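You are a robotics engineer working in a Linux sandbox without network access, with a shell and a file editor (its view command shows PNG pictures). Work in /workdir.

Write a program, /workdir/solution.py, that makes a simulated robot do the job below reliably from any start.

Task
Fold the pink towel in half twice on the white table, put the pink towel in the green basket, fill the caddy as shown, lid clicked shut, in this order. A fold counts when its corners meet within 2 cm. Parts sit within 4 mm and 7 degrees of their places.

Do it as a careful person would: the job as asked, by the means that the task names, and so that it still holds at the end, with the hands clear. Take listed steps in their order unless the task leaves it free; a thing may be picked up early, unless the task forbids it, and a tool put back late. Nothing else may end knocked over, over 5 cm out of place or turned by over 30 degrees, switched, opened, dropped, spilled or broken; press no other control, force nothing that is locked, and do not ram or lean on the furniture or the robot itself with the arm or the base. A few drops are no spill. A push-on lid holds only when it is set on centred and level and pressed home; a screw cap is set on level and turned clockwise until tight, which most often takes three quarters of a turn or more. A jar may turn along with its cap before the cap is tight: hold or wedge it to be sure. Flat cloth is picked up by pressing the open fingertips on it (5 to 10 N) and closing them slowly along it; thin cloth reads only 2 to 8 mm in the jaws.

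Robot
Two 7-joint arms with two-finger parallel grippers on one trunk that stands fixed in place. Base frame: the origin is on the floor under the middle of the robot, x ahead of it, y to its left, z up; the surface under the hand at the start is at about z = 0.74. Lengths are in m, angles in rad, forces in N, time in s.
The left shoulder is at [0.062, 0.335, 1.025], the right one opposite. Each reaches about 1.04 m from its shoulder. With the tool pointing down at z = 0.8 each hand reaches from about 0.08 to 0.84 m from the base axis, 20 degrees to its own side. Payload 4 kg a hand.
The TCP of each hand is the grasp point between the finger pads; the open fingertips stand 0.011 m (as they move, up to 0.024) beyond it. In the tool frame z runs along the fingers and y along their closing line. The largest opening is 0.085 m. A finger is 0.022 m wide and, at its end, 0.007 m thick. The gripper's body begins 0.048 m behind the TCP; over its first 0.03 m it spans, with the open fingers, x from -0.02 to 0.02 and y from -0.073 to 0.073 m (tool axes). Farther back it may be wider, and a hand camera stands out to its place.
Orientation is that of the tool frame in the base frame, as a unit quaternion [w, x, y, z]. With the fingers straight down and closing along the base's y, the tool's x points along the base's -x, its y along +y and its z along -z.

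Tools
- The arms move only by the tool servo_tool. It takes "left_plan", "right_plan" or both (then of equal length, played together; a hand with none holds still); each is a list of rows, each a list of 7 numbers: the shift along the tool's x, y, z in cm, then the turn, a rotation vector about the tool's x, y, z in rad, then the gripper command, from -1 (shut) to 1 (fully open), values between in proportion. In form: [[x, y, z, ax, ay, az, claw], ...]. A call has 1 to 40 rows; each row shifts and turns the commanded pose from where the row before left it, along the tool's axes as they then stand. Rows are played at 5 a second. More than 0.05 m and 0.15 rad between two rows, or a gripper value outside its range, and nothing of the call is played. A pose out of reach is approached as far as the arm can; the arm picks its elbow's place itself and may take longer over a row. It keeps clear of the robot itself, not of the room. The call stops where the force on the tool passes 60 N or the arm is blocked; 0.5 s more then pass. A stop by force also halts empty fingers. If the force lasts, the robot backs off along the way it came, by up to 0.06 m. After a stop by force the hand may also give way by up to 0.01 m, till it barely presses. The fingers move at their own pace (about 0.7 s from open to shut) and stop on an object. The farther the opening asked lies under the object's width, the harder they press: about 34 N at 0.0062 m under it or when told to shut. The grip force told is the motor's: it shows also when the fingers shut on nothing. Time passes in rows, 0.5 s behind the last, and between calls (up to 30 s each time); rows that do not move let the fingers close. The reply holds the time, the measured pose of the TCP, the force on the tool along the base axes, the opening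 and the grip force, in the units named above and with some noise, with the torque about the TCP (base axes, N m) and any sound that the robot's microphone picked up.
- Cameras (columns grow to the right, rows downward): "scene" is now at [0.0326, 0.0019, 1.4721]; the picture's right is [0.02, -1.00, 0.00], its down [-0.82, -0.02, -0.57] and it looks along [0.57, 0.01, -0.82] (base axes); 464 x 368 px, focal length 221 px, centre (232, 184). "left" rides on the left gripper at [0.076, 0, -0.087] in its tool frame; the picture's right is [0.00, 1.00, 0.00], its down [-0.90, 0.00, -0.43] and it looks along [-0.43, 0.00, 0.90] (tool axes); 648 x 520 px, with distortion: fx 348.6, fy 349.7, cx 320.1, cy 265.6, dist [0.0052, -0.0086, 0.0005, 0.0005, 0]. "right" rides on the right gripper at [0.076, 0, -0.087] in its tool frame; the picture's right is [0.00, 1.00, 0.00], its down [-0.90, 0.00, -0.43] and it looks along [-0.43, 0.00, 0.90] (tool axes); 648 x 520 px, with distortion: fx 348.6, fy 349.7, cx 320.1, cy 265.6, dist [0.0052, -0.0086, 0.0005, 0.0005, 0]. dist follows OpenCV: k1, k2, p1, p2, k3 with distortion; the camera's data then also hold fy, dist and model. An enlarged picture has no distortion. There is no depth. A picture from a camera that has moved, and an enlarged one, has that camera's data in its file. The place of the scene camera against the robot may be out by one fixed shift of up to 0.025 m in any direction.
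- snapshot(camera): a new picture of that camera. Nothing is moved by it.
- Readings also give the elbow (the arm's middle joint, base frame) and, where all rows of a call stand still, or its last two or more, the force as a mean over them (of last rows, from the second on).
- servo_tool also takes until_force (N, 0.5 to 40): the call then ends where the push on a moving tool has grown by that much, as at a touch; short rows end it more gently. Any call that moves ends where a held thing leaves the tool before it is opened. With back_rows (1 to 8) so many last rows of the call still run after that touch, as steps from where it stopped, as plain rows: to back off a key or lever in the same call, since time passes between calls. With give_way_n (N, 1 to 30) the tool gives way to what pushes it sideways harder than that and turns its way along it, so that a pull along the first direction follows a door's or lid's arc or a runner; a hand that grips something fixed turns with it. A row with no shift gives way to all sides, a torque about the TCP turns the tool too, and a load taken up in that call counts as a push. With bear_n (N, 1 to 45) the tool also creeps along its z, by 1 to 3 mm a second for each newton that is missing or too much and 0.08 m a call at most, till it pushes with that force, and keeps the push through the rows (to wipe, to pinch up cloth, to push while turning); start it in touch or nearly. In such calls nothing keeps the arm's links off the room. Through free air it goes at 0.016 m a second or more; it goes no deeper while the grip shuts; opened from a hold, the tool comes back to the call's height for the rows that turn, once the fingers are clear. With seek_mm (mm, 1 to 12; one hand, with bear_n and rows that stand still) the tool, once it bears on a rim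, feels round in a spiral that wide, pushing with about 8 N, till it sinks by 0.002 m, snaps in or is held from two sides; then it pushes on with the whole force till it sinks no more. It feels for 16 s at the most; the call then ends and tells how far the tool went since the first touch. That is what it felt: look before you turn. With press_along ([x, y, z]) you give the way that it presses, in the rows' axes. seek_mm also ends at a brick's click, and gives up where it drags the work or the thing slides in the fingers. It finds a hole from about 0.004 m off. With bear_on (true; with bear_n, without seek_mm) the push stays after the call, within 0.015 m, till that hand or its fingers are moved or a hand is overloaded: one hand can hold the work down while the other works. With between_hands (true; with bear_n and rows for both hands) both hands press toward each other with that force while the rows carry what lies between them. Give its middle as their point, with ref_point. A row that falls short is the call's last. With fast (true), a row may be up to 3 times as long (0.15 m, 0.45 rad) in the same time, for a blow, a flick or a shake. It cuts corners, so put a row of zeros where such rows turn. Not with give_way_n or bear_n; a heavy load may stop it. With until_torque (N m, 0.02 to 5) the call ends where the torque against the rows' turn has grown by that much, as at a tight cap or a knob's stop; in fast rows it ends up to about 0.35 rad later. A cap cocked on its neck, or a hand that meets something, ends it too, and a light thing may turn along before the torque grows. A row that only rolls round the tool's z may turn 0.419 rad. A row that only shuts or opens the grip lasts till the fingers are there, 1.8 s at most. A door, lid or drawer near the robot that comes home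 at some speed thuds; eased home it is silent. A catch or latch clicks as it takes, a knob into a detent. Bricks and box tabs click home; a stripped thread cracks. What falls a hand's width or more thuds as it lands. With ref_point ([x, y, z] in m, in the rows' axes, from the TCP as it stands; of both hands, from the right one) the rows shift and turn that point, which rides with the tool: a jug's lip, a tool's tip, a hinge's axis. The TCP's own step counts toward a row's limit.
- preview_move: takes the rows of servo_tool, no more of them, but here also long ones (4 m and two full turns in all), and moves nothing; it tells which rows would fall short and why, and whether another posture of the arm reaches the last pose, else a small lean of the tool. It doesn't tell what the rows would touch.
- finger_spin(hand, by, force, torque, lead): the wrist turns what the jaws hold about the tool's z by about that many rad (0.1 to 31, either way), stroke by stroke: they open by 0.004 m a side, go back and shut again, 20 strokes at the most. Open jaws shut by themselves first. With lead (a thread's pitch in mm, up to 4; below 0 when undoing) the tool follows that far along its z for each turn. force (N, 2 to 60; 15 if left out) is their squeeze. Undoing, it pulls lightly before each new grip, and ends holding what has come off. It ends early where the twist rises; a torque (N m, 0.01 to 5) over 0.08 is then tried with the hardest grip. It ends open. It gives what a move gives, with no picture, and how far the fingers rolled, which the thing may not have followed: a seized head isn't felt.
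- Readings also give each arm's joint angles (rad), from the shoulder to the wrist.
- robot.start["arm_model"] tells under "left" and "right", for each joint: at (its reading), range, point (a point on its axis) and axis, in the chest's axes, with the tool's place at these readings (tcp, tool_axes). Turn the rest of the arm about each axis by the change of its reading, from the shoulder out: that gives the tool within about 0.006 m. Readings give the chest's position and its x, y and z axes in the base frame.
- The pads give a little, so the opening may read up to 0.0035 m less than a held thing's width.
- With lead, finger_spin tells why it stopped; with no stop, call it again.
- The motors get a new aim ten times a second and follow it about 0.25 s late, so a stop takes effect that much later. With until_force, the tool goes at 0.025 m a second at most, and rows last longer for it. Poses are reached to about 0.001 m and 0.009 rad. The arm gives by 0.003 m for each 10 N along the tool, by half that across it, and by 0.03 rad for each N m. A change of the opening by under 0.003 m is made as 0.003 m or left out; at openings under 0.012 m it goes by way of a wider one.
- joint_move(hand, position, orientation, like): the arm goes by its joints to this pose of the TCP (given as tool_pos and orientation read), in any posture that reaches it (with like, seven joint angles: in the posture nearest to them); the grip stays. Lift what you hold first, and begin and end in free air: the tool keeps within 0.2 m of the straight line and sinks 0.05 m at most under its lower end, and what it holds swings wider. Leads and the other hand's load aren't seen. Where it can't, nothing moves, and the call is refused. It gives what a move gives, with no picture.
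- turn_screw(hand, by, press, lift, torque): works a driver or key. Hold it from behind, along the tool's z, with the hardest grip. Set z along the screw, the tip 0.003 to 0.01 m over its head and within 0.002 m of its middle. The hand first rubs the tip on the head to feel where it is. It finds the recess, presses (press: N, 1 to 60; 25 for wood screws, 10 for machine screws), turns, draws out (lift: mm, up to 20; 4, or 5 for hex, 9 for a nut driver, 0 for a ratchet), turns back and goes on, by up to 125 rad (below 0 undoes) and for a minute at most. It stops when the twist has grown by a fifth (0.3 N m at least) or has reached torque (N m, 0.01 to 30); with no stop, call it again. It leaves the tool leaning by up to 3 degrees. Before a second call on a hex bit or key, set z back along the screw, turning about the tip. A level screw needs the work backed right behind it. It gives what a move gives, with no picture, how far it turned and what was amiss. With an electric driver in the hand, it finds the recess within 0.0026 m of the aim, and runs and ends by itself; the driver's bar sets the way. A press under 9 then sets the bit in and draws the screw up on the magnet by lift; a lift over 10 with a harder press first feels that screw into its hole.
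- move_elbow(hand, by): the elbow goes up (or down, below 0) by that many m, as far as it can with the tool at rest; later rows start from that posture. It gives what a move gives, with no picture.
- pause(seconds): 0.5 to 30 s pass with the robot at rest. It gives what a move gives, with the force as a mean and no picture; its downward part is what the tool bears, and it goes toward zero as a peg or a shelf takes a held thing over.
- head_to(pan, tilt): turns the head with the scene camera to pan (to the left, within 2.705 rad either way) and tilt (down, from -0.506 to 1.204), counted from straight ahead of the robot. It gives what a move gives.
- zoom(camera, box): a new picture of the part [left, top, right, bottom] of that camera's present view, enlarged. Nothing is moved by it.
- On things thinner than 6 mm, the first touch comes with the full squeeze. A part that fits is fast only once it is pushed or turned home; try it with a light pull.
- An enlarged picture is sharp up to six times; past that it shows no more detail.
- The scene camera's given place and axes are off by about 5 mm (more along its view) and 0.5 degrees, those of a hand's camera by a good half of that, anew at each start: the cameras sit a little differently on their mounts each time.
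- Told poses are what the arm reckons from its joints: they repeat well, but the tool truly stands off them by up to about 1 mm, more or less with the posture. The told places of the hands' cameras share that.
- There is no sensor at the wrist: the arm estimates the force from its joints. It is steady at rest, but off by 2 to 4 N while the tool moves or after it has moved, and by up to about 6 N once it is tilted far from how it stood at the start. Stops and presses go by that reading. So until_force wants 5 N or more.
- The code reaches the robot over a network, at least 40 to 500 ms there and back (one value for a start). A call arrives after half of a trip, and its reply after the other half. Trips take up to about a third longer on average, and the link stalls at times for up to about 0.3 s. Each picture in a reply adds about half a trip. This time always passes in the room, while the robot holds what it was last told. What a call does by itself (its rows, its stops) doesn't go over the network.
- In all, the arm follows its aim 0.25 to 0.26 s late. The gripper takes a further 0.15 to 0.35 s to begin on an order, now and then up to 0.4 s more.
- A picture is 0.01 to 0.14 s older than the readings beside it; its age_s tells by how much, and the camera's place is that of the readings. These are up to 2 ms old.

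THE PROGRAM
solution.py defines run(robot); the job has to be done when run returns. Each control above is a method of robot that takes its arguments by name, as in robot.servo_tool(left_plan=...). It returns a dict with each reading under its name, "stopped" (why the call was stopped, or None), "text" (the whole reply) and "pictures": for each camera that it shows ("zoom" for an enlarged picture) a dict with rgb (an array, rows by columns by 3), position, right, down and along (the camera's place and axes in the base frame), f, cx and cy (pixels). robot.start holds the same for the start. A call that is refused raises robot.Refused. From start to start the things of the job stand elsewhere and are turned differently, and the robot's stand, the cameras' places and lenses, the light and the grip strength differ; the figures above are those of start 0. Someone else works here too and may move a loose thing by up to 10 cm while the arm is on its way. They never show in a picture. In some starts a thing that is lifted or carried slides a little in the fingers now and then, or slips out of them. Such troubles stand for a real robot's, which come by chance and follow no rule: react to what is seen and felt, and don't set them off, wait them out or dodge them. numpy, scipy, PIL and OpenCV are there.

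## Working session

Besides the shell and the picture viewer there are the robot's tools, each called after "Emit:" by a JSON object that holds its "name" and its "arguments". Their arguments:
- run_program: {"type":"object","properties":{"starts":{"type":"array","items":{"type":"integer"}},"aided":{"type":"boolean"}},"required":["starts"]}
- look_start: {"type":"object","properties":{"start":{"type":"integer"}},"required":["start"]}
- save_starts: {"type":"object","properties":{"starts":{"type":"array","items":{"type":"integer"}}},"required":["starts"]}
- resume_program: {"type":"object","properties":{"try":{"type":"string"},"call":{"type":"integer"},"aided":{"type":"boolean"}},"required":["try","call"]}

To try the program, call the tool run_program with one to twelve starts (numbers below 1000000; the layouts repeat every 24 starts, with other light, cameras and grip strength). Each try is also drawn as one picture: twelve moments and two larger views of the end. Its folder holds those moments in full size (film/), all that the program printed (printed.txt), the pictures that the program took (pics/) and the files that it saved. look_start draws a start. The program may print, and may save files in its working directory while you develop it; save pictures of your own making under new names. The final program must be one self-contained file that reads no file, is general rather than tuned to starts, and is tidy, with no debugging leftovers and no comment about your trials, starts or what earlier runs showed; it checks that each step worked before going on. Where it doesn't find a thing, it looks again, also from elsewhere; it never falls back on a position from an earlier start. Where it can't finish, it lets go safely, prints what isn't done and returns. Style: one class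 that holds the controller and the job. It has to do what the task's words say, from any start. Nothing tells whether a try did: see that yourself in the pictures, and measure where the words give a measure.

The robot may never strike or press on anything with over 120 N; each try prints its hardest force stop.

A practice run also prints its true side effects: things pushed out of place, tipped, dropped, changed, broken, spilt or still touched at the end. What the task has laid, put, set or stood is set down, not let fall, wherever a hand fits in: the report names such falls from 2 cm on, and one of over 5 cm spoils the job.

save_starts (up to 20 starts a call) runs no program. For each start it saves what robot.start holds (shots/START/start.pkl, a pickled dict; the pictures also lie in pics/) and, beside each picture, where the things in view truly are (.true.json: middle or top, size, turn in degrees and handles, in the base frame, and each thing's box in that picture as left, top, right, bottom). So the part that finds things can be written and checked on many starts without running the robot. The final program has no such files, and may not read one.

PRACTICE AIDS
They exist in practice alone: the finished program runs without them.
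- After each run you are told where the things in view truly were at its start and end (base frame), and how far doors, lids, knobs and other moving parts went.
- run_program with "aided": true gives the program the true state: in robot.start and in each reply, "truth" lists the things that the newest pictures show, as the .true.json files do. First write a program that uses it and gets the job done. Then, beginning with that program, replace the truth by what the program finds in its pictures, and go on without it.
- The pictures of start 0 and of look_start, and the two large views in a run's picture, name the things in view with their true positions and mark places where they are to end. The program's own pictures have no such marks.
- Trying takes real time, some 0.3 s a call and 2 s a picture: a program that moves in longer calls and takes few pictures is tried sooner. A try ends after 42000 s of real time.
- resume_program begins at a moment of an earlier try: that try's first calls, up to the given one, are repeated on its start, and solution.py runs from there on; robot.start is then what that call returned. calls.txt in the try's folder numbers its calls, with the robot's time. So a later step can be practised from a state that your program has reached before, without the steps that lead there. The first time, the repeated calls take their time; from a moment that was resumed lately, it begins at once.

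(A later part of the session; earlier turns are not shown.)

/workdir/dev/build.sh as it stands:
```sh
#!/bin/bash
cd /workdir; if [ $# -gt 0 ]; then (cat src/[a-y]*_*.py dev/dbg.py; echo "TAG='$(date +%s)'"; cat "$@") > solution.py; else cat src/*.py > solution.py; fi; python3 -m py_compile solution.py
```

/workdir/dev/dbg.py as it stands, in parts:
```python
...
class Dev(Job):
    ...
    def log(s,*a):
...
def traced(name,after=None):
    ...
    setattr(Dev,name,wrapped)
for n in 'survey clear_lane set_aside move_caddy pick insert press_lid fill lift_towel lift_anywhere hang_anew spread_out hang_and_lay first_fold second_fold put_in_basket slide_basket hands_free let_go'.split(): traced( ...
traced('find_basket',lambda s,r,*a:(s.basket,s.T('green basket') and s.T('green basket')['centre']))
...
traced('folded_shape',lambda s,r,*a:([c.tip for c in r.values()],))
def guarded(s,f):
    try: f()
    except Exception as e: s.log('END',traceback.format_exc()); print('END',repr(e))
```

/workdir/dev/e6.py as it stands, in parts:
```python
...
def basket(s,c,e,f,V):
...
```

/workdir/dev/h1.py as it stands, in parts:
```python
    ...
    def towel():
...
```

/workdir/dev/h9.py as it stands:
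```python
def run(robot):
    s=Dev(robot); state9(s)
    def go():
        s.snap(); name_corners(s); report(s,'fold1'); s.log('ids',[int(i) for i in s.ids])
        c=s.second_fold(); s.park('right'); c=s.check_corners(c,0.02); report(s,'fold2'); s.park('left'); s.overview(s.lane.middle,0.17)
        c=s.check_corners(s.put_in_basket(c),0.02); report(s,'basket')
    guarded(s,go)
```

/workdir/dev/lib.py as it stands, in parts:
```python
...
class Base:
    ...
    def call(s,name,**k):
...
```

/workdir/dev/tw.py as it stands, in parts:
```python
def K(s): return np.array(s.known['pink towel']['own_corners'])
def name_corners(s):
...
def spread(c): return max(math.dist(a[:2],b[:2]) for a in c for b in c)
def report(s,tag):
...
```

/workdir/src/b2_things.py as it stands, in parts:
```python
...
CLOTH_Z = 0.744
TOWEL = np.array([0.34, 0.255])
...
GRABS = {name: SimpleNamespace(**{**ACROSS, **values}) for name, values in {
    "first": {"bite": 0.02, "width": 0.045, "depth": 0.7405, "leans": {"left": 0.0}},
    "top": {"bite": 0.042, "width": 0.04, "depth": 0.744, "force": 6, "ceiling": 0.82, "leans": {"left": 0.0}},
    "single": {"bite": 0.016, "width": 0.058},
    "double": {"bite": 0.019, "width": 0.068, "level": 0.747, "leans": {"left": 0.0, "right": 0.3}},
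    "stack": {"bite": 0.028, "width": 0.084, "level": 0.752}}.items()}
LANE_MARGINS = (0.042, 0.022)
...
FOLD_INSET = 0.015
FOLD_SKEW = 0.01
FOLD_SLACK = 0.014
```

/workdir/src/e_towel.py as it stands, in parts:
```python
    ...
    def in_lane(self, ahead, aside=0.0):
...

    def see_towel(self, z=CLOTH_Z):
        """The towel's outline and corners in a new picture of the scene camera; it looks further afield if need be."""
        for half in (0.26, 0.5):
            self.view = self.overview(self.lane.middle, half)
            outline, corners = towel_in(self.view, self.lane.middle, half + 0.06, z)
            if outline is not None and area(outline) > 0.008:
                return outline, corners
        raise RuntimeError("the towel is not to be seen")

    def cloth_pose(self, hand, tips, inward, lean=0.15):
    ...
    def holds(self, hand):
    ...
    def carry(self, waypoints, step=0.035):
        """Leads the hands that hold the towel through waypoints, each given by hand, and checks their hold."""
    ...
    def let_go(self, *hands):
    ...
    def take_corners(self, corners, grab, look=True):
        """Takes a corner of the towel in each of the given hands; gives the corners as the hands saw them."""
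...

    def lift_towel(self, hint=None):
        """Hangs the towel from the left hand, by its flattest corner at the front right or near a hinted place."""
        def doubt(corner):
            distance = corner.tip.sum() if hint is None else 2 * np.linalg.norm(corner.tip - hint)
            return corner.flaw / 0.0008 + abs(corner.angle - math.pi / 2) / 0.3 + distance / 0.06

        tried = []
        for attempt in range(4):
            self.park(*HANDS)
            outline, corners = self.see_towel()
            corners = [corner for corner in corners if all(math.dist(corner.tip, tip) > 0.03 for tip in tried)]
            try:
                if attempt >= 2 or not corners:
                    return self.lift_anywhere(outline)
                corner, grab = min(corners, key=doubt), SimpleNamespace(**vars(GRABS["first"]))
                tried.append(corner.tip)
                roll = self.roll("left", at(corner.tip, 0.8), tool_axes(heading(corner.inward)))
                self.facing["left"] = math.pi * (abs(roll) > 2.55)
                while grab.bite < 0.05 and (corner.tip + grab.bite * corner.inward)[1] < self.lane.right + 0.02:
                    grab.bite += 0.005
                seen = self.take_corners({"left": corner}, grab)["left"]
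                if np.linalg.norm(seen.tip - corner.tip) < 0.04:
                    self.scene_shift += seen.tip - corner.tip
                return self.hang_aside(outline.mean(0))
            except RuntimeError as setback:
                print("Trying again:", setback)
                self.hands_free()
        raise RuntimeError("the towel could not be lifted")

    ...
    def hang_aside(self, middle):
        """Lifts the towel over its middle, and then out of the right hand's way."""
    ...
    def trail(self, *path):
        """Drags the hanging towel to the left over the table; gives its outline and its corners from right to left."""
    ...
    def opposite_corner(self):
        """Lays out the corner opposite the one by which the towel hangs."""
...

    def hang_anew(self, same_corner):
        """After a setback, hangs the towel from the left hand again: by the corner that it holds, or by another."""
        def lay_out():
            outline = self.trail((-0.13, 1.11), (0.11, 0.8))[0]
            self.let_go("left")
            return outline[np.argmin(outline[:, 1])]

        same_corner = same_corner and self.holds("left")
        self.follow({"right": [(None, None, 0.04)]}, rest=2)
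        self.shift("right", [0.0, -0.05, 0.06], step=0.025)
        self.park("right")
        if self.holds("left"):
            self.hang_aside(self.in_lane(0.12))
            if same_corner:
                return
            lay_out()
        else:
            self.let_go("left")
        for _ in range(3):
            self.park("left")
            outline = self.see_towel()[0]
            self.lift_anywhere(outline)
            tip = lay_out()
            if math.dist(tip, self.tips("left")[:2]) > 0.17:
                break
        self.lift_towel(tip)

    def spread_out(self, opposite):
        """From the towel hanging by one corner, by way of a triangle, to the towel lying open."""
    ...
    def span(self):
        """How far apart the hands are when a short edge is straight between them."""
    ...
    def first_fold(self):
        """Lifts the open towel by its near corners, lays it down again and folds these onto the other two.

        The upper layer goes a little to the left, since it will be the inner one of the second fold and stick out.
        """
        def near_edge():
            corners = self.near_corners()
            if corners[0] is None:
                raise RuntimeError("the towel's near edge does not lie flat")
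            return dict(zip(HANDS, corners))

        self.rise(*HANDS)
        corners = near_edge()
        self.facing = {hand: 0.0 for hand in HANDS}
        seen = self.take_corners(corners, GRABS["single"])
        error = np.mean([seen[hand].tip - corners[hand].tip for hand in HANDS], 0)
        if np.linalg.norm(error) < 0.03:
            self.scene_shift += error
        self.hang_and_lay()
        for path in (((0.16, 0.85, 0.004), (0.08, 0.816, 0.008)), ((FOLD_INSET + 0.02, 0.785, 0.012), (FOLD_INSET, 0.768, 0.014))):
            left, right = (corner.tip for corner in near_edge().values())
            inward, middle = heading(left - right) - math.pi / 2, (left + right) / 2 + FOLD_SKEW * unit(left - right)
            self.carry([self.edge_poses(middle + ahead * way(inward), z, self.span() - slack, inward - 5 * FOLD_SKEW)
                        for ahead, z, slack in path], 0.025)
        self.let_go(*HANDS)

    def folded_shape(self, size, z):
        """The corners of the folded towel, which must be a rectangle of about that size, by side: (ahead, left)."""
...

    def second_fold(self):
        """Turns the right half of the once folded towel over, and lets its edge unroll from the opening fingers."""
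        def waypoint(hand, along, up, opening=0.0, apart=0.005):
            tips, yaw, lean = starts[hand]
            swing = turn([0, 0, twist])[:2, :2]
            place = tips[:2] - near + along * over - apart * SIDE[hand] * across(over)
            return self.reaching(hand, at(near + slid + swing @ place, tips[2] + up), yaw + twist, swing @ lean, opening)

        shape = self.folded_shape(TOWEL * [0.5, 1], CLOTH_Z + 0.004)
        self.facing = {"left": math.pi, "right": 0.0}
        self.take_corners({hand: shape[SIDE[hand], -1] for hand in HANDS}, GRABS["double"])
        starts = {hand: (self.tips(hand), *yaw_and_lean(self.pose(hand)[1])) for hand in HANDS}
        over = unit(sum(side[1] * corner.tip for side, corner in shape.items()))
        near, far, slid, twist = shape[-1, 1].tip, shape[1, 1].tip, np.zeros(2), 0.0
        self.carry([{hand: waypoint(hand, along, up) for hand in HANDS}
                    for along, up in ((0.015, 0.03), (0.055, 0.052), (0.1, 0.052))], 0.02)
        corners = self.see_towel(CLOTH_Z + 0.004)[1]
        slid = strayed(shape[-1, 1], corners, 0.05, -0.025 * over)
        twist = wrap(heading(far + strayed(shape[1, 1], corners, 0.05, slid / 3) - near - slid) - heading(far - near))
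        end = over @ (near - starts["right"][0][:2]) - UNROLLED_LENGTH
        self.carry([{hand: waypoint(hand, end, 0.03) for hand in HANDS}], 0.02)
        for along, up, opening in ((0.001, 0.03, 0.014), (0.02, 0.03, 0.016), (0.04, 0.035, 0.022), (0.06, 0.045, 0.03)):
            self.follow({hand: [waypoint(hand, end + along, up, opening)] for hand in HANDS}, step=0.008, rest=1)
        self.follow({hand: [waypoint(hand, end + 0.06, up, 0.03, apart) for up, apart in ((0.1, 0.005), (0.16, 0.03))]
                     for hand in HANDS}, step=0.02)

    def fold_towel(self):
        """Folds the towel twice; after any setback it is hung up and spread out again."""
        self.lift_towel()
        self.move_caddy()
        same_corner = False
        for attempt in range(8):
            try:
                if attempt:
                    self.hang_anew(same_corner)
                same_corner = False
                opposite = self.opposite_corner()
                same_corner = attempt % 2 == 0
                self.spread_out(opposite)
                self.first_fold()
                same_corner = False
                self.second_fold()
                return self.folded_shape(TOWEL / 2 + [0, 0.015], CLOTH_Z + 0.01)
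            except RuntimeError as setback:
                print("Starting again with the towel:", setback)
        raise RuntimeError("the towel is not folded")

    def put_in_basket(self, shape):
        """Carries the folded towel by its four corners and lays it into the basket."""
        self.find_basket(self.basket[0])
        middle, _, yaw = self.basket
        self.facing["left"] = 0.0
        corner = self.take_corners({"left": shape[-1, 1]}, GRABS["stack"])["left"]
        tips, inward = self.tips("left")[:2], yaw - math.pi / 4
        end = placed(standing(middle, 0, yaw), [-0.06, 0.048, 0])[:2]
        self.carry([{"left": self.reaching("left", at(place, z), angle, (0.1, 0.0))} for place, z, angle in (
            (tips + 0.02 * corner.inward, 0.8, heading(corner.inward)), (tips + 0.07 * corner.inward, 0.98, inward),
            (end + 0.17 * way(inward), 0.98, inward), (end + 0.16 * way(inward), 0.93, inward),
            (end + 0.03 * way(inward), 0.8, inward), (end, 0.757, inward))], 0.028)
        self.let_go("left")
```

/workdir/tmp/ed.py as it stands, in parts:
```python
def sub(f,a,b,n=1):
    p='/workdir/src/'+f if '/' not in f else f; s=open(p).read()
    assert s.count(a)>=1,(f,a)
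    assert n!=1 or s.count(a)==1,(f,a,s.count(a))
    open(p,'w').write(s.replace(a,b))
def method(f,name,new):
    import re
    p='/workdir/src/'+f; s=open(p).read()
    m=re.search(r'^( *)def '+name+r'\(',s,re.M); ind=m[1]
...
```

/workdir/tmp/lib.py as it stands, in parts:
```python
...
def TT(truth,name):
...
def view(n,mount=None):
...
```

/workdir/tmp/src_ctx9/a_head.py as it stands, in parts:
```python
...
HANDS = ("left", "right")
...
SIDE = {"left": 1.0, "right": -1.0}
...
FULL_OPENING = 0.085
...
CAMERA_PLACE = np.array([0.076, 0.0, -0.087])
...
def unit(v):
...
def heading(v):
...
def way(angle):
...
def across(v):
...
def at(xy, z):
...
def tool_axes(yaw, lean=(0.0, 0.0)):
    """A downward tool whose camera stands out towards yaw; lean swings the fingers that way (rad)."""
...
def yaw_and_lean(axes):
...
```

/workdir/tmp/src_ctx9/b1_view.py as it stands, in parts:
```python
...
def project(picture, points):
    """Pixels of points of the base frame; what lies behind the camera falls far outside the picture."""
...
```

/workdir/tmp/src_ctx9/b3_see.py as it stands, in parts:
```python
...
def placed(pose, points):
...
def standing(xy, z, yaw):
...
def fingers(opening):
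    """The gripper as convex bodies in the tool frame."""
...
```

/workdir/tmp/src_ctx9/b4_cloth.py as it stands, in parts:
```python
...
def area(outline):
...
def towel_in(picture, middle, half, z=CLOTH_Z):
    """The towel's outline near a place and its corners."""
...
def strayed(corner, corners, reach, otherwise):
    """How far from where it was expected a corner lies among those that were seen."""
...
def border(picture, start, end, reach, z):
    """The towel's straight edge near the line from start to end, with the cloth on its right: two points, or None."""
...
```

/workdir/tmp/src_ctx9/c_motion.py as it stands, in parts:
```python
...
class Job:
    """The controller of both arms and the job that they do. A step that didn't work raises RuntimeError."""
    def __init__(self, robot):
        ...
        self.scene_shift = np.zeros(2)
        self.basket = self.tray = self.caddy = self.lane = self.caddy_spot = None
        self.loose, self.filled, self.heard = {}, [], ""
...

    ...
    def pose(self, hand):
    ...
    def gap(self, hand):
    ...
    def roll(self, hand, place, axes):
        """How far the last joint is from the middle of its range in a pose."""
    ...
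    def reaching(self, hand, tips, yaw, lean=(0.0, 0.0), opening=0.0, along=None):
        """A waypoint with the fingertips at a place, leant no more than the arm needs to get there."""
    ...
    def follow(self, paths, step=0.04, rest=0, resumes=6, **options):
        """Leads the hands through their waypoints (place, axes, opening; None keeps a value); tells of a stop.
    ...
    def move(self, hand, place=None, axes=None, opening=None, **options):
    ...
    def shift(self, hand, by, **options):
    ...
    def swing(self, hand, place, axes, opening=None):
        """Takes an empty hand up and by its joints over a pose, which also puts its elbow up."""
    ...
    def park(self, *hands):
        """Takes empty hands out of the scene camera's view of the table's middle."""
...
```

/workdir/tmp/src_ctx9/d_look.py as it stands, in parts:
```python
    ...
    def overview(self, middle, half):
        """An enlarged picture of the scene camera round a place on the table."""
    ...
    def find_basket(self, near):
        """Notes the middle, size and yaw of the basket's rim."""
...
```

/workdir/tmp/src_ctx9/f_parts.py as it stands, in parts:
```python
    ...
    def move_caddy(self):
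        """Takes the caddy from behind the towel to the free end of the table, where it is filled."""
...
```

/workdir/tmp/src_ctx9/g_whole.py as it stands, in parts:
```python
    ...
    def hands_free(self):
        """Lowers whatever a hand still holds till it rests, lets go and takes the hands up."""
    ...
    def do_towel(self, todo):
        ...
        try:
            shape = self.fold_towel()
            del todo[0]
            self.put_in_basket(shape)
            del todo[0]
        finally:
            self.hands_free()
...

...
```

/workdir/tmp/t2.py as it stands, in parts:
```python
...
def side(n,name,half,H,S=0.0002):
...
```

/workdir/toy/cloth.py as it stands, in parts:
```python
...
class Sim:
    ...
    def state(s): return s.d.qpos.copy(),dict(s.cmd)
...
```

```bash
cd /workdir && python3 - <<'E'
s=open('tmp/ed.py').read().replace("p='/workdir/src/'+f; s=open(p).read()","p='/workdir/src/'+f if '/' not in f else f; s=open(p).read()"); open('tmp/ed.py','w').write(s)
exec(s)
f='src/e_towel.py'
method(f,'see_towel','''    def see_towel(self, z=CLOTH_Z):
        """The towel's outline and corners in a new picture of the scene camera; it looks further afield if need be."""
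        for half in (0.26, 0.5):
            self.view = self.overview(self.lane.middle, half)
            outline, corners = towel_in(self.view, self.lane.middle, half + 0.06, z)
            if outline is not None and area(outline) > 0.008 and np.abs(outline.mean(0) - self.lane.middle).max() < half:
                return outline, corners
        raise RuntimeError("the towel is not to be seen")
''')
method(f,'lift_towel','''    def lift_towel(self, hint=None, top_layer=False):
        """Hangs the towel from the left hand, by its flattest corner at the front right or near a hinted place."""
        def doubt(corner):
            distance = corner.tip.sum() if hint is None else np.linalg.norm(corner.tip - hint)
            return corner.flaw / 0.0007 + abs(corner.angle - 1.54) / 0.2 + distance / 0.06

        tried = []
        for attempt in range(5):
            self.park(*HANDS)
            outline, corners = self.see_towel()
            corners = [corner for corner in corners if all(math.dist(corner.tip, tip) > 0.03 for tip in tried)]
            try:
                if attempt >= 2 or not corners:
                    corner = SimpleNamespace(tip=outline.mean(0) + [0, GRABS["top"].bite], inward=way(-math.pi / 2))
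                    return self.lift_by(corner, GRABS["top"], outline.mean(0), look=False)
                corner = min(corners, key=doubt)
                tried.append(corner.tip)
                return self.lift_by(corner, GRABS["top" if top_layer else "first"], outline.mean(0))
            except RuntimeError as setback:
                print("Trying again:", setback)
                self.hands_free()
        raise RuntimeError("the towel could not be lifted")
''')
method(f,'lift_anywhere','''    def lift_by(self, corner, grab, middle, look=True):
        grab = SimpleNamespace(**vars(grab))
        self.facing["left"] = math.pi * (abs(self.roll("left", at(corner.tip, 0.8), tool_axes(heading(corner.inward)))) > 2.55)
        while grab.bite < 0.05 and (corner.tip + grab.bite * corner.inward)[1] < self.lane.right + 0.02:
            grab.bite += 0.005
        seen = self.take_corners({"left": corner}, grab, look)["left"]
        if np.linalg.norm(seen.tip - corner.tip) < 0.04:
            self.scene_shift += seen.tip - corner.tip
        self.hang_aside(middle)
''')
method(f,'hang_anew','''    def hang_anew(self, same_corner, top_layer):
        """After a setback, hangs the towel from the left hand again: by the corner that it holds, or by another."""
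        self.follow({"right": [(None, None, max(0.04, self.gap("right")))]}, rest=2)
        self.shift("right", [-0.01, -0.05, 0.06], step=0.025)
        self.park("right")
        if self.stack is not None:
            corner, self.stack = self.stack, None
            return self.lift_by(corner, GRABS["top"], corner.tip + 0.1 * corner.inward, look=False)
        hint = self.in_lane(0.0, 0.12) if top_layer else None
        if self.holds("left"):
            self.hang_aside(self.in_lane(0.12))
            if same_corner:
                return None
            outline = self.trail((-0.13, 1.11), (0.11, 0.8))[0]
            hint = outline[np.argmin(outline[:, 1])]
        self.let_go("left")
        return self.lift_towel(hint, top_layer)
''')
sub(f,'''        for path in (((0.16, 0.85, 0.004), (0.08, 0.816, 0.008)), ((FOLD_INSET + 0.02, 0.785, 0.012), (FOLD_INSET, 0.768, 0.014))):''','''        for path in (((0.16, 0.85, 0.3), (0.08, 0.816, 0.6)), ((FOLD_INSET + 0.02, 0.785, 0.9), (FOLD_INSET, 0.768, 1))):''')
sub(f,'self.span() - slack, inward - 5 * FOLD_SKEW)','self.span() - slack * FOLD_SLACK, inward)')
method(f,'second_fold','''    def lying_half(self, half):
        """Notes where the lying half's near left corner is and how it is turned; gives its width at both ends."""
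        picture, ahead = self.picture("right"), way(half.yaw)
        edge = border(picture, half.corner + 0.015 * ahead, half.corner + 0.14 * ahead, half.doubt, 0.747)
        if edge is None:
            raise RuntimeError("the towel's left edge is not to be seen")
        half.yaw, half.doubt = heading(edge[1] - edge[0]), 0.02
        ahead, over = way(half.yaw), across(way(half.yaw))
        near = border(picture, edge[0] - 0.015 * ahead - 0.12 * over, edge[0] - 0.015 * ahead, 0.025, 0.745)
        half.corner = edge[0] + ahead * (-0.015 if near is None else (near.mean(0) - edge[0]) @ ahead)
        bend = border(picture, edge[1] - 0.135 * over, edge[0] - 0.135 * over, 0.045, 0.754)
        return None if bend is None else (edge - bend[::-1]) @ over

    def second_fold(self):
        """Turns the right half over till the bend lies in the middle, and strokes its edge out with the opening fingers.

        On the way the hands turn their jaws across the bend. Gives the lower half's near left corner.
        """
        def waypoints(along, z, share=1.0, opening=0.0, apart=0.0):
            ahead, found = way(half.yaw), {}
            for hand, (forward, yaw, lean) in starts.items():
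                place = half.corner + (forward + apart * (hand == "left")) * ahead + (along - short[hand]) * across(ahead)
                lean = lean + min(2 * share, 1) * (0.3 * ahead - lean) * (hand == "right")
                found[hand] = self.reaching(hand, at(place, z), yaw + share * (half.yaw - first_yaw + SIDE[hand] * math.pi / 4),
                                            lean, opening)
            return found

        shape = self.folded_shape(TOWEL * [0.5, 1], CLOTH_Z + 0.004)
        self.facing = {"left": math.pi, "right": 0.0}
        seen = self.take_corners({hand: shape[SIDE[hand], -1] for hand in HANDS}, GRABS["double"])
        over = unit(sum(side[1] * corner.tip for side, corner in shape.items()))
        first_yaw, short = heading(over) - math.pi / 2, {"left": 0.088, "right": 0.08}
        starts = {hand: ((self.tips(hand)[:2] - seen["right"].tip) @ way(first_yaw) - 0.002 * SIDE[hand],
                         *yaw_and_lean(self.pose(hand)[1])) for hand in HANDS}
        half = SimpleNamespace(corner=shape[-1, 1].tip - 0.02 * over, yaw=first_yaw, doubt=0.04)
        half.corner = half.corner + way(first_yaw) * ((seen["right"].tip - half.corner) @ way(first_yaw))
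        wanted = np.array([math.dist(shape[end, 1].tip, shape[end, -1].tip) / 2 - 0.003 for end in (-1, 1)])
        start = short["right"] - (half.corner - self.tips("right")[:2]) @ over
        self.carry([waypoints(start + 0.015, 0.77, 0.0), waypoints(start + 0.055, 0.8, 0.3), waypoints(-0.04, 0.81, 0.7),
                    waypoints(-0.012, 0.8)], 0.02)
        self.lying_half(half)
        for _ in range(3):
            self.carry([waypoints(0.0, 0.795)], 0.015)
            widths = self.lying_half(half)
            if widths is None or np.abs(widths - wanted).max() < 0.002:
                break
            for hand, lack in zip(("right", "left"), np.clip(2 * (widths - wanted), -0.02, 0.02)):
                short[hand] -= lack
        self.carry([waypoints(0.024, 0.764, apart=0.006)], 0.01)
        self.follow({hand: [waypoint] for hand, waypoint in waypoints(0.025, 0.764, 1, 0.016, 0.007).items()}, rest=2)
        path = [waypoints(0.052, 0.769, 1, 0.025, 0.018), waypoints(0.079, 0.789, 1, 0.035, 0.028),
                waypoints(0.079, 0.86, 1, 0.035, 0.04)]
        self.follow({hand: [waypoint[hand] for waypoint in path] for hand in HANDS}, step=0.01)
        self.shift("right", [-0.02, -0.14, 0.1])
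        return SimpleNamespace(tip=half.corner, inward=way(half.yaw - math.pi / 4))
''')
method(f,'fold_towel','''    def corner_view(self, corner):
        """A picture from straight above a corner of the folded towel."""
        place, axes, _ = self.reaching("left", at(corner.tip - [0, CAMERA_PLACE[0]], 0.86), math.pi / 2, opening=FULL_OPENING)
        self.swing("left", place, axes, FULL_OPENING)
        self.move("left", place, axes)
        return self.picture("left")

    def check_corners(self, corner, limit):
        """Finds the folded towel's open corner near a place, and checks that its layers meet there."""
        picture = self.corner_view(corner)
        outline, corners = towel_in(picture, corner.tip + 0.04 * corner.inward, 0.13, 0.752)
        self.stack = SimpleNamespace(tip=corner.tip + strayed(corner, corners, 0.05, np.zeros(2)), inward=corner.inward)
        return self.stack

    def fold_and_stow(self):
        """Folds the towel twice and lays it into the basket; after any setback it is hung up and spread out again."""
        self.lift_towel()
        self.move_caddy()
        same_corner, top_layer = False, False
        for attempt in range(10):
            try:
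                if attempt:
                    self.hang_anew(same_corner, top_layer)
                same_corner, top_layer = False, attempt % 3 == 2
                opposite = self.opposite_corner()
                same_corner, top_layer = attempt % 2 == 0, False
                self.spread_out(opposite)
                self.first_fold()
                same_corner, top_layer = False, True
                corner = self.second_fold()
                self.park("right")
                corner = self.check_corners(corner, 0.02)
                return self.check_corners(self.put_in_basket(corner), 0.02)
            except RuntimeError as setback:
                print("Starting again with the towel:", setback)
        raise RuntimeError("the towel is not folded")
''')
method(f,'put_in_basket','''    def put_in_basket(self, corner):
        """Carries the folded towel by its four corners and lays it into the basket; gives where these then lie."""
        self.find_basket(self.basket[0])
        middle, _, yaw = self.basket
        self.facing["left"], self.stack = 0.0, None
        corner = self.take_corners({"left": corner}, GRABS["stack"])["left"]
        tips, inward = self.tips("left")[:2], yaw - math.pi / 4
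        end = placed(standing(middle, 0, yaw), [-0.055, 0.048, 0])[:2]
        self.carry([{"left": self.reaching("left", at(place, z), angle, (0.1, 0.0))} for place, z, angle in (
            (tips + 0.02 * corner.inward, 0.8, heading(corner.inward)), (tips + 0.07 * corner.inward, 0.98, inward),
            (end + 0.17 * way(inward), 0.98, inward), (end + 0.16 * way(inward), 0.93, inward),
            (end + 0.03 * way(inward), 0.8, inward), (end, 0.757, inward))], 0.028)
        self.let_go("left")
        return SimpleNamespace(tip=end - self.bite["left"] * way(inward), inward=way(inward))
''')
sub('src/c_motion.py','self.basket = self.tray = self.caddy = self.lane = self.caddy_spot = None','self.basket = self.tray = self.caddy = self.lane = self.caddy_spot = self.stack = None')
sub('src/g_whole.py','''            shape = self.fold_towel()
            del todo[0]
            self.put_in_basket(shape)
            del todo[0]
''','''            self.fold_and_stow()
            del todo[:2]
''')
sub('dev/dbg.py','lift_towel lift_anywhere hang_anew','lift_towel lift_by hang_anew')
sub('dev/dbg.py',"def guarded(s,f):","traced('lying_half',lambda s,r,h:(h.corner,h.yaw,None if r is None else r*1000))\ntraced('check_corners',lambda s,r,*a:(r,))\ndef guarded(s,f):")
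E
dev/build.sh dev/tw.py dev/h9.py && python3 tmp/names.py; grep -h TOWEL runs/043*/log.txt | head -1 | cut -c1-170
```

```text
undefined set()
unknown attrs set()
unused {'on_plane', 'RUN', 'TAG'} {'work'}
[2 225s r3]  TOWEL [0.468 -0.102 0.755] [0.454 0.141 0.751] [0.454 0.147 0.743] [0.475 -0.111 0.743] open 0.5 top 0.77 SPREAD 0.2589
```

Emit:
{"name": "resume_program", "arguments": {"try": "026_start9", "call": 92, "aided": true}}

```text
start 9: the program ran to its end; ended at 325 s after 49 calls; force stops 0; side effects: none; picture: runs/045_start9/film.png
truly, at the start (base frame, m): pink towel middle [0.523, -0.013, 0.76], its own corners [[0.555, -0.006, 0.743], [0.455, 0.068, 0.746], [0.465, -0.153, 0.743], [0.629, -0.038, 0.806]], 37% lying open; white table top [0.78, -0.31, 0.74], turned -90.0 degrees; green basket top [0.505, 0.333, 0.744], turned -86.0 degrees; wash caddy middle [0.641, -0.076, 0.758], turned -145.0 degrees; blue soap dish middle [0.481, -0.28, 0.754], turned -103.0 degrees; yellow soap middle [0.456, -0.39, 0.757], turned -103.0 degrees; red tooth mug middle [0.676, -0.297, 0.788], turned -130.0 degrees; toothpaste tube middle [0.674, -0.391, 0.806], turned -39.0 degrees; wooden comb middle [0.6, -0.425, 0.819], turned -103.0 degrees; orange toothbrush middle [0.649, -0.452, 0.833], turned -103.0 degrees; soap dish lid middle [0.578, -0.294, 0.755], turned 168.0 degrees; grey toiletries tray middle [0.561, -0.355, 0.762], turned -103.0 degrees; green basket middle [0.505, 0.333, 0.76], turned -86.0 degrees
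truly, at the end (base frame, m): pink towel middle [0.489, 0.33, 0.76], its own corners [[0.404, 0.39, 0.763], [0.404, 0.365, 0.752], [0.413, 0.372, 0.747], [0.398, 0.371, 0.768]], 26% lying open; white table top [0.78, -0.31, 0.74], turned -90.0 degrees; green basket top [0.505, 0.333, 0.744], turned -86.0 degrees; wash caddy middle [0.466, -0.698, 0.758], turned -90.0 degrees; blue soap dish middle [0.481, -0.28, 0.754], turned -103.0 degrees; yellow soap middle [0.456, -0.39, 0.757], turned -103.0 degrees; red tooth mug middle [0.676, -0.297, 0.788], turned -130.0 degrees; toothpaste tube middle [0.674, -0.391, 0.806], turned -39.0 degrees; wooden comb middle [0.6, -0.425, 0.819], turned -103.0 degrees; orange toothbrush middle [0.649, -0.452, 0.833], turned -103.0 degrees; soap dish lid middle [0.578, -0.294, 0.755], turned 168.0 degrees; green basket middle [0.505, 0.333, 0.76], turned -86.0 degrees; grey toiletries tray middle [0.561, -0.355, 0.762], turned -103.0 degrees
```

```bash
cd /workdir && cat > tmp/fl.sh <<'E'
#!/bin/bash
cd /workdir; for r in "$@"; do grep '##\|!!\| > \|lying\|END\|take_c' runs/${r}_start*/log.txt | sed -E 's/ r[0-9]+\] +/] /; s/inward=\[[^]]*\] //g; s/ flaw=[0-9.e-]*//g' | grep -v 'move_elbow' | cut -c1-170; done
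E
bash tmp/fl.sh 045; ls runs/045*/my/*.png | xargs -n1 basename | tr '\n' ' '; python3 tmp/mont.py tmp/m.png 3 440 $(ls runs/045*/my/*.png | grep 'lying\|corner_view\|_go\|seen_anew' | tail -6)
```

```text
[2 225s] ## fold1 D-A [0 -6 8] C-B [-7 9 12] AB 259
[11 244s] take_corners {left:<tip=[0.6271 -0.0981] angle=1.524> right:<tip=[0.4679 -0.1083] angle=1.342>} gaps (0.0071 0.0077) ([0.6047 -0.0861 0.7399] [0.4963 -0.0888 0.
[13 247s] lying_half [0.4588 0.1185] 0.2264 [129.5 140]
[15 249s] lying_half [0.4588 0.1184] 0.2327 [123.9 132.1]
[17 250s] lying_half [0.459 0.1178] 0.2402 [126.8 126.1]
[28 275s] ## fold2 A [0.435 0.118 0.743] D C B [0 -3 6] [17 26 30] [10 11 28] spread 34
[41 302s] take_corners {left:<tip=[0.4502 0.1529] angle=2.439>} gaps (0.0121) ([0.473 0.1287 0.7447])
[49 324s] ## basket A [0.413 0.372 0.747] D C B [-9 -7 5] [-9 18 16] [-15 -1 21] spread 25
002_snap.png 003_folded_shape.png 007_seen_anew.png 008_seen_anew.png 013_lying_half.png 015_lying_half.png 017_lying_half.png 028_corner_view.png 031_go.png 033_find_basket.png 036_seen_anew.png 038_seen_anew.png 049_corner_view.png 
```

View /workdir/tmp/m.png

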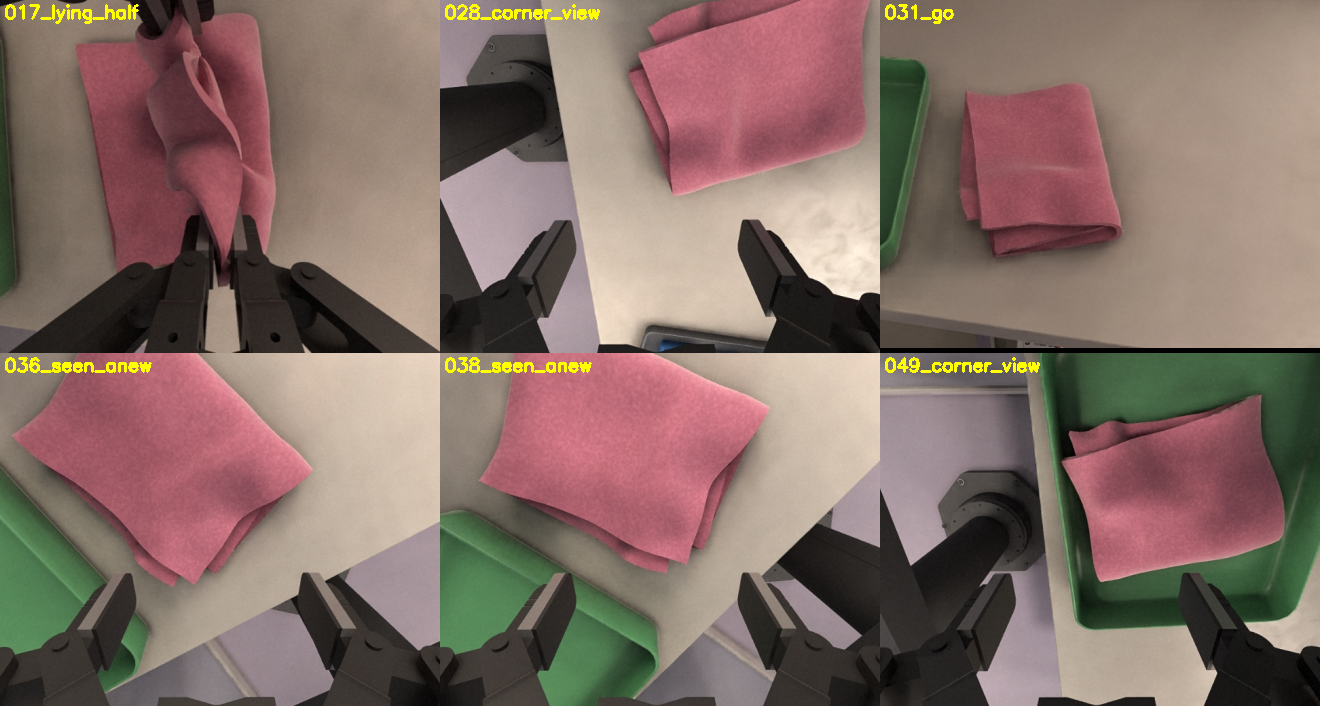

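```bash
cd /workdir && grep -h 'TOWEL\|carry\|lying\|folded_shape' runs/045*/log.txt | sed -E 's/ r[0-9]+\] +/] /' | head -18 | cut -c1-160; echo; grep -h 'TOWEL\|carry\|lag\|more\|want' runs/043*/log.txt | sed -E 's/ r[0-9]+\] +/] /' | tail -n +5 | cut -c1-160
```

```text
[2 225s] TOWEL [0.468 -0.102 0.755] [0.454 0.141 0.751] [0.454 0.147 0.743] [0.475 -0.111 0.743] open 0.5 top 0.77 SPREAD 0.2589
[3 225s] TOWEL [0.468 -0.102 0.755] [0.454 0.141 0.751] [0.454 0.147 0.743] [0.475 -0.111 0.743] open 0.5 top 0.77 SPREAD 0.2589
[3 225s] folded_shape ([0.6305 0.1585] [0.6315 -0.1032] [0.4525 0.1487] [0.473 -0.113])
[7 234s] TOWEL [0.468 -0.102 0.755] [0.454 0.141 0.751] [0.454 0.147 0.743] [0.475 -0.111 0.743] open 0.5 top 0.77 SPREAD 0.2589
[8 234s] TOWEL [0.468 -0.102 0.755] [0.454 0.141 0.751] [0.454 0.147 0.743] [0.475 -0.111 0.743] open 0.5 top 0.77 SPREAD 0.2589
[12 247s] carry (0.006 0.0071) ([0.5985 0.0357 0.7966] [0.494 0.0384 0.7974])
[13 247s] TOWEL [0.47 0.039 0.823] [0.443 0.115 0.749] [0.443 0.118 0.743] [0.47 0.041 0.795] open 0.27 top 0.834 SPREAD 0.08349
[13 247s] lying_half [0.4588 0.1185] 0.2264 [129.5 140]
[14 249s] carry (0.0044 0.0071) ([0.6106 0.0643 0.7952] [0.5066 0.0471 0.7951])
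[15 249s] TOWEL [0.483 0.043 0.821] [0.443 0.115 0.749] [0.443 0.117 0.743] [0.483 0.046 0.793] open 0.26 top 0.832 SPREAD 0.08412
[15 249s] lying_half [0.4588 0.1184] 0.2327 [123.9 132.1]
[16 250s] carry (0.0044 0.0071) ([0.6095 0.0719 0.7941] [0.5091 0.0405 0.7944])
[17 250s] TOWEL [0.485 0.036 0.82] [0.443 0.114 0.749] [0.443 0.117 0.743] [0.486 0.038 0.792] open 0.26 top 0.831 SPREAD 0.09124
[17 250s] lying_half [0.459 0.1178] 0.2402 [126.8 126.1]
[18 252s] carry (0.0044 0.0071) ([0.6093 0.0963 0.7649] [0.5067 0.0606 0.7648])
[28 275s] TOWEL [0.452 0.144 0.773] [0.435 0.115 0.749] [0.435 0.118 0.743] [0.445 0.129 0.771] open 0.28 top 0.778 SPREAD 0.03362
[31 284s] TOWEL [0.452 0.144 0.773] [0.435 0.115 0.749] [0.435 0.118 0.743] [0.445 0.129 0.771] open 0.28 top 0.778 SPREAD 0.03362
[33 286s] TOWEL [0.452 0.144 0.773] [0.435 0.115 0.749] [0.435 0.118 0.743] [0.445 0.129 0.771] open 0.28 top 0.778 SPREAD 0.03362

[9 234s] TOWEL [0.468 -0.102 0.755] [0.454 0.141 0.751] [0.454 0.147 0.743] [0.475 -0.111 0.743] open 0.5 top 0.77 SPREAD 0.2589
[12 244s] want [0.1281 0.1279]
[13 247s] carry (0.0048 0.0071) ([0.5853 0.0433 0.7985] [0.4825 0.0395 0.7988])
[14 247s] TOWEL [0.459 0.04 0.823] [0.443 0.113 0.749] [0.444 0.116 0.743] [0.46 0.043 0.797] open 0.26 top 0.835 SPREAD 0.07747
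[14 247s] lag first [0.4403 0.1128] yaw 0.2181 W [127.6 129.8] near True
[15 248s] carry (0.0048 0.0071) ([0.5833 0.0636 0.7946] [0.4834 0.0422 0.7944])
[16 248s] TOWEL [0.46 0.039 0.819] [0.443 0.113 0.749] [0.444 0.116 0.743] [0.461 0.042 0.793] open 0.25 top 0.831 SPREAD 0.07864
[16 248s] lag servo [0.4388 0.1128] yaw 0.2187 W [122.8 121.9] near True
[16 248s] more {left:0.09199 right:0.09048}
[17 250s] carry (0.0048 0.0071) ([0.5849 0.0523 0.7951] [0.4845 0.0312 0.7947])
[18 250s] TOWEL [0.461 0.027 0.82] [0.443 0.113 0.749] [0.444 0.116 0.743] [0.462 0.03 0.793] open 0.25 top 0.831 SPREAD 0.09061
[18 250s] lag servo [0.4447 0.1134] yaw 0.2201 W [129.6 123.5] near True
[18 250s] more {left:0.1006 right:0.08739}
[19 251s] carry (0.0048 0.0071) ([0.5927 0.0471 0.7948] [0.4904 0.0309 0.7949])
[20 251s] TOWEL [0.467 0.027 0.82] [0.443 0.113 0.749] [0.444 0.116 0.743] [0.468 0.031 0.793] open 0.25 top 0.831 SPREAD 0.09192
[20 251s] lag servo [0.4451 0.1139] yaw 0.2219 W [127.7 123.2] near True
[21 253s] carry (0.0048 0.0071) ([0.5899 0.0698 0.7653] [0.487 0.0539 0.7649])
[22 253s] TOWEL [0.463 0.051 0.789] [0.442 0.118 0.749] [0.442 0.121 0.743] [0.464 0.054 0.763] open 0.25 top 0.801 SPREAD 0.07308
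[22 253s] lag held [0.4441 0.1182] yaw 0.2163 W [122.6 121.8] near False
[25 259s] TOWEL [0.436 0.13 0.778] [0.431 0.122 0.749] [0.431 0.125 0.743] [0.433 0.109 0.765] open 0.27 top 0.786 SPREAD 0.02121
[31 267s] TOWEL [0.436 0.13 0.778] [0.431 0.122 0.749] [0.431 0.125 0.743] [0.433 0.109 0.765] open 0.27 top 0.786 SPREAD 0.02121
```

```bash
cd /workdir && cat > tmp/t23.py <<'E'
exec(open('/workdir/tmp/lib.py').read())
for f in sorted(glob.glob('runs/04[235]*/my/*l*_half.png')):
    p=view(f); c=np.array(TT(p['truth'],'pink towel')['own_corners']); A=c[2,:2]
    yaw=0.2
    edge=border(p,A+0.015*way(yaw),A+0.14*way(yaw),0.03,0.747); yaw=heading(edge[1]-edge[0]); ah=way(yaw); ov=across(ah)
    far=border(p,edge[0]+0.155*ah,edge[0]+0.155*ah-0.05*ov,0.03,0.751)
    near=border(p,edge[0]-0.015*ah-0.12*ov,edge[0]-0.015*ah,0.025,0.745)
    print(f[5:8],f.split('/')[-1][:3],'yaw %.3f'%yaw,'edge-A %.1f'%((edge[0]-A)@ov*1000),'far',None if far is None else ((far-A)@ah*1000).round(1),'near',None if near is None else ((near-A)@ah*1000).round(1))
E
python3 tmp/t23.py
```

```text
043 014 yaw 0.216 edge-A -2.2 far [168.2 161.4] near [-6.9 -1.9]
043 016 yaw 0.218 edge-A -2.0 far [168.8 161. ] near [-9.3 -2.1]
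043 018 yaw 0.220 edge-A -2.7 far [168. 161.] near [ 4.6 -4.1]
043 020 yaw 0.222 edge-A -2.3 far [168.  161.7] near [ 5.9 -4.1]
043 022 yaw 0.216 edge-A -3.2 far None near None
043 025 yaw 0.431 edge-A 8.6 far [135.7 164.7] near [-22.2  -0.4]
045 013 yaw 0.221 edge-A -2.7 far [167.4 161.7] near None
045 015 yaw 0.230 edge-A -2.0 far [167.5 163.2] near None
045 017 yaw 0.235 edge-A -2.6 far [167.  162.9] near None
```

```bash
cd /workdir && python3 - <<'E'
exec(open('tmp/ed.py').read())
f='src/e_towel.py'
method(f,'lying_half','''    def lying_half(self, half):
        """Notes where the lying half's near left corner is and how it is turned; gives its width at both ends."""
        picture, ahead = self.picture("right"), way(half.yaw)
        edge = border(picture, half.corner + 0.015 * ahead, half.corner + 0.14 * ahead, half.doubt, 0.747)
        if edge is None:
            raise RuntimeError("the towel's left edge is not to be seen")
        half.yaw, half.doubt = heading(edge[1] - edge[0]), 0.02
        ahead, over = way(half.yaw), across(way(half.yaw))
        far = border(picture, edge[1] + 0.028 * ahead, edge[1] + 0.028 * ahead - 0.05 * over, 0.03, 0.751)
        half.corner = edge[0] + ahead * (-0.015 if far is None else (far[0] - edge[0]) @ ahead - FOLDED_LENGTH)
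        bend = border(picture, edge[1] - 0.135 * over, edge[0] - 0.135 * over, 0.045, 0.754)
        return None if bend is None else (edge - bend[::-1]) @ over
''')
sub(f,'''        half.corner = half.corner + way(first_yaw) * ((seen["right"].tip - half.corner) @ way(first_yaw))
        wanted = np.array([math.dist(shape[end, 1].tip, shape[end, -1].tip) / 2 - 0.003 for end in (-1, 1)])
''','')
sub(f,'''widths is None or np.abs(widths - wanted).max() < 0.002''','''widths is None or np.abs(widths - BEND_WIDTHS).max() < 0.002''')
sub(f,'np.clip(2 * (widths - wanted), -0.02, 0.02)','np.clip(1.7 * (widths - BEND_WIDTHS), -0.02, 0.02)')
sub(f,'{"left": 0.088, "right": 0.08}','{"left": 0.09, "right": 0.09}')
sub(f,'''        self.carry([waypoints(0.024, 0.764, apart=0.006)], 0.01)
''','''        self.carry([waypoints(0.024, 0.764, apart=0.006)], 0.01)
        self.lying_half(half)
''')
sub(f,'corner.tip - [0, CAMERA_PLACE[0]], 0.86)','corner.tip + [0.015, -0.06], 0.86)')
method(f,'check_corners','''    def check_corners(self, corner, limit):
        """Finds the folded towel's open corner near a place, and checks that its layers meet there."""
        for _ in range(2):
            picture, before = self.corner_view(corner), corner.tip
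            for reach in (0.045, 0.015):
                ahead, over = way(heading(corner.inward) + math.pi / 4), way(heading(corner.inward) + 3 * math.pi / 4)
                left = border(picture, corner.tip + 0.01 * ahead, corner.tip + 0.13 * ahead, reach, 0.753)
                near = border(picture, corner.tip - 0.1 * over, corner.tip - 0.01 * over, reach, 0.753)
                if left is None or near is None:
                    raise RuntimeError("the folded towel's edges are not to be seen")
                ways = unit(left[1] - left[0]), unit(near[0] - near[1])
                along = np.linalg.solve(np.column_stack([ways[0], -ways[1]]), near[0] - left[0])[0]
                corner = SimpleNamespace(tip=left[0] + along * ways[0], inward=unit(ways[0] + ways[1]))
            if math.dist(corner.tip, before) < 0.02:
                break
        self.stack = corner
        return corner
''')
sub(f,'''        corner = self.take_corners({"left": corner}, GRABS["stack"])["left"]
''','''        self.take_corners({"left": corner}, GRABS["stack"], look=False)
''')
sub(f,'''        self.find_basket(self.basket[0])
        middle, _, yaw = self.basket
        self.facing["left"], self.stack''','''        middle, _, yaw = self.basket
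        self.facing["left"], self.stack''')
sub(f,'''                self.park("right")
                corner = self.check_corners(corner, 0.02)
''','''                self.park("right")
                self.find_basket(self.basket[0])
                corner = self.check_corners(corner, 0.02)
''')
sub('src/b2_things.py','FOLD_SLACK = 0.014\n','FOLD_SLACK = 0.014\nFOLDED_LENGTH = 0.168\nBEND_WIDTHS = np.array([0.133, 0.13])\n')
sub('src/b2_things.py','"stack": {"bite": 0.028,','"stack": {"bite": 0.03,')
E
cat > dev/h10.py <<'E'
def run(robot):
    s=Dev(robot); s.log('layout',s.layout); G=globals()
    n=[0,0]; again=s.hang_anew; second=s.second_fold; first=s.first_fold; check=s.check_corners
    def zoomed(tip):
        p=s.last; u,v=project(p,[at(tip,0.755)])[0]; u=np.clip(u+20,130,518); v=np.clip(v+25,104,416)
        s.call('zoom',camera='left',box=[float(x) for x in (u-130,v-104,u+130,v+104)])
    view=s.corner_view
    def view2(c):
        s.last=view(c); return s.last
    def limited(*a):
        if s.state['time']>LIMIT: raise SystemError('enough')
        return again(*a)
    def first2():
        k=s.layout+n[1]+SEED; G['FOLD_SKEW'],G['FOLD_SLACK']=VAR1[k%len(VAR1)]; G['BEND_WIDTHS']=np.array(VAR2[(k//2+n[1])%len(VAR2)])
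        s.log('## skew',FOLD_SKEW,'slack',FOLD_SLACK,'W',BEND_WIDTHS); first(); n[1]+=1
    def second2():
        s.park(*HANDS); s.overview(s.lane.middle-[0.04,0],0.17); name_corners(s); report(s,'fold1'); s.log('ids',[int(i) for i in s.ids])
        t=K(s)[s.ids][0][:2]; s.corner_view(SimpleNamespace(tip=t)); n[0]=0
        return second()
    def check2(c,limit):
        c=check(c,limit); zoomed(c.tip); k=report(s,('fold2','basket')[n[0]]); n[0]+=1
        if n[0]==2 or spread(k)>0.04: raise RuntimeError('next sample')
        return c
    s.hang_anew=limited; s.second_fold=second2; s.first_fold=first2; s.check_corners=check2; s.corner_view=view2
    guarded(s,s.work)
LIMIT=700; SEED=0
VAR1=[(0.010,0.004),(0.005,0.014),(0.005,0.004),(0.010,0.014)]
VAR2=[(0.135,0.132),(0.130,0.127)]
E
dev/build.sh dev/tw.py dev/h10.py && python3 tmp/names.py; cat > tmp/t24.py <<'E'
exec(open('/workdir/tmp/lib.py').read())
j=Job.__new__(Job)
for f,tip,yaw in (('runs/045_start9/my/028_corner_view',(0.445,0.118),0.23),('runs/045_start9/my/049_corner_view',(0.43,0.40),0.07)):
    p=view(f); j.corner_view=lambda c:p
    c=j.check_corners(SimpleNamespace(tip=np.array(tip),inward=way(yaw-math.pi/4)),0.02); print(c.tip,heading(c.inward)+math.pi/4,np.array(TT(p['truth'],'pink towel')['own_corners'])[:,:2].ravel())
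E
python3 tmp/t24.py
```

```text
undefined set()
unknown attrs set()
unused {'state9', 'RUN', 'TAG', 'on_plane'} {'snap'}
[0.4274 0.1376] 0.34280929337367455 [0.452 0.144 0.435 0.115 0.435 0.118 0.445 0.129]
[0.4038 0.3878] 0.15028368912971224 [0.404 0.39  0.404 0.365 0.413 0.372 0.398 0.371]
```

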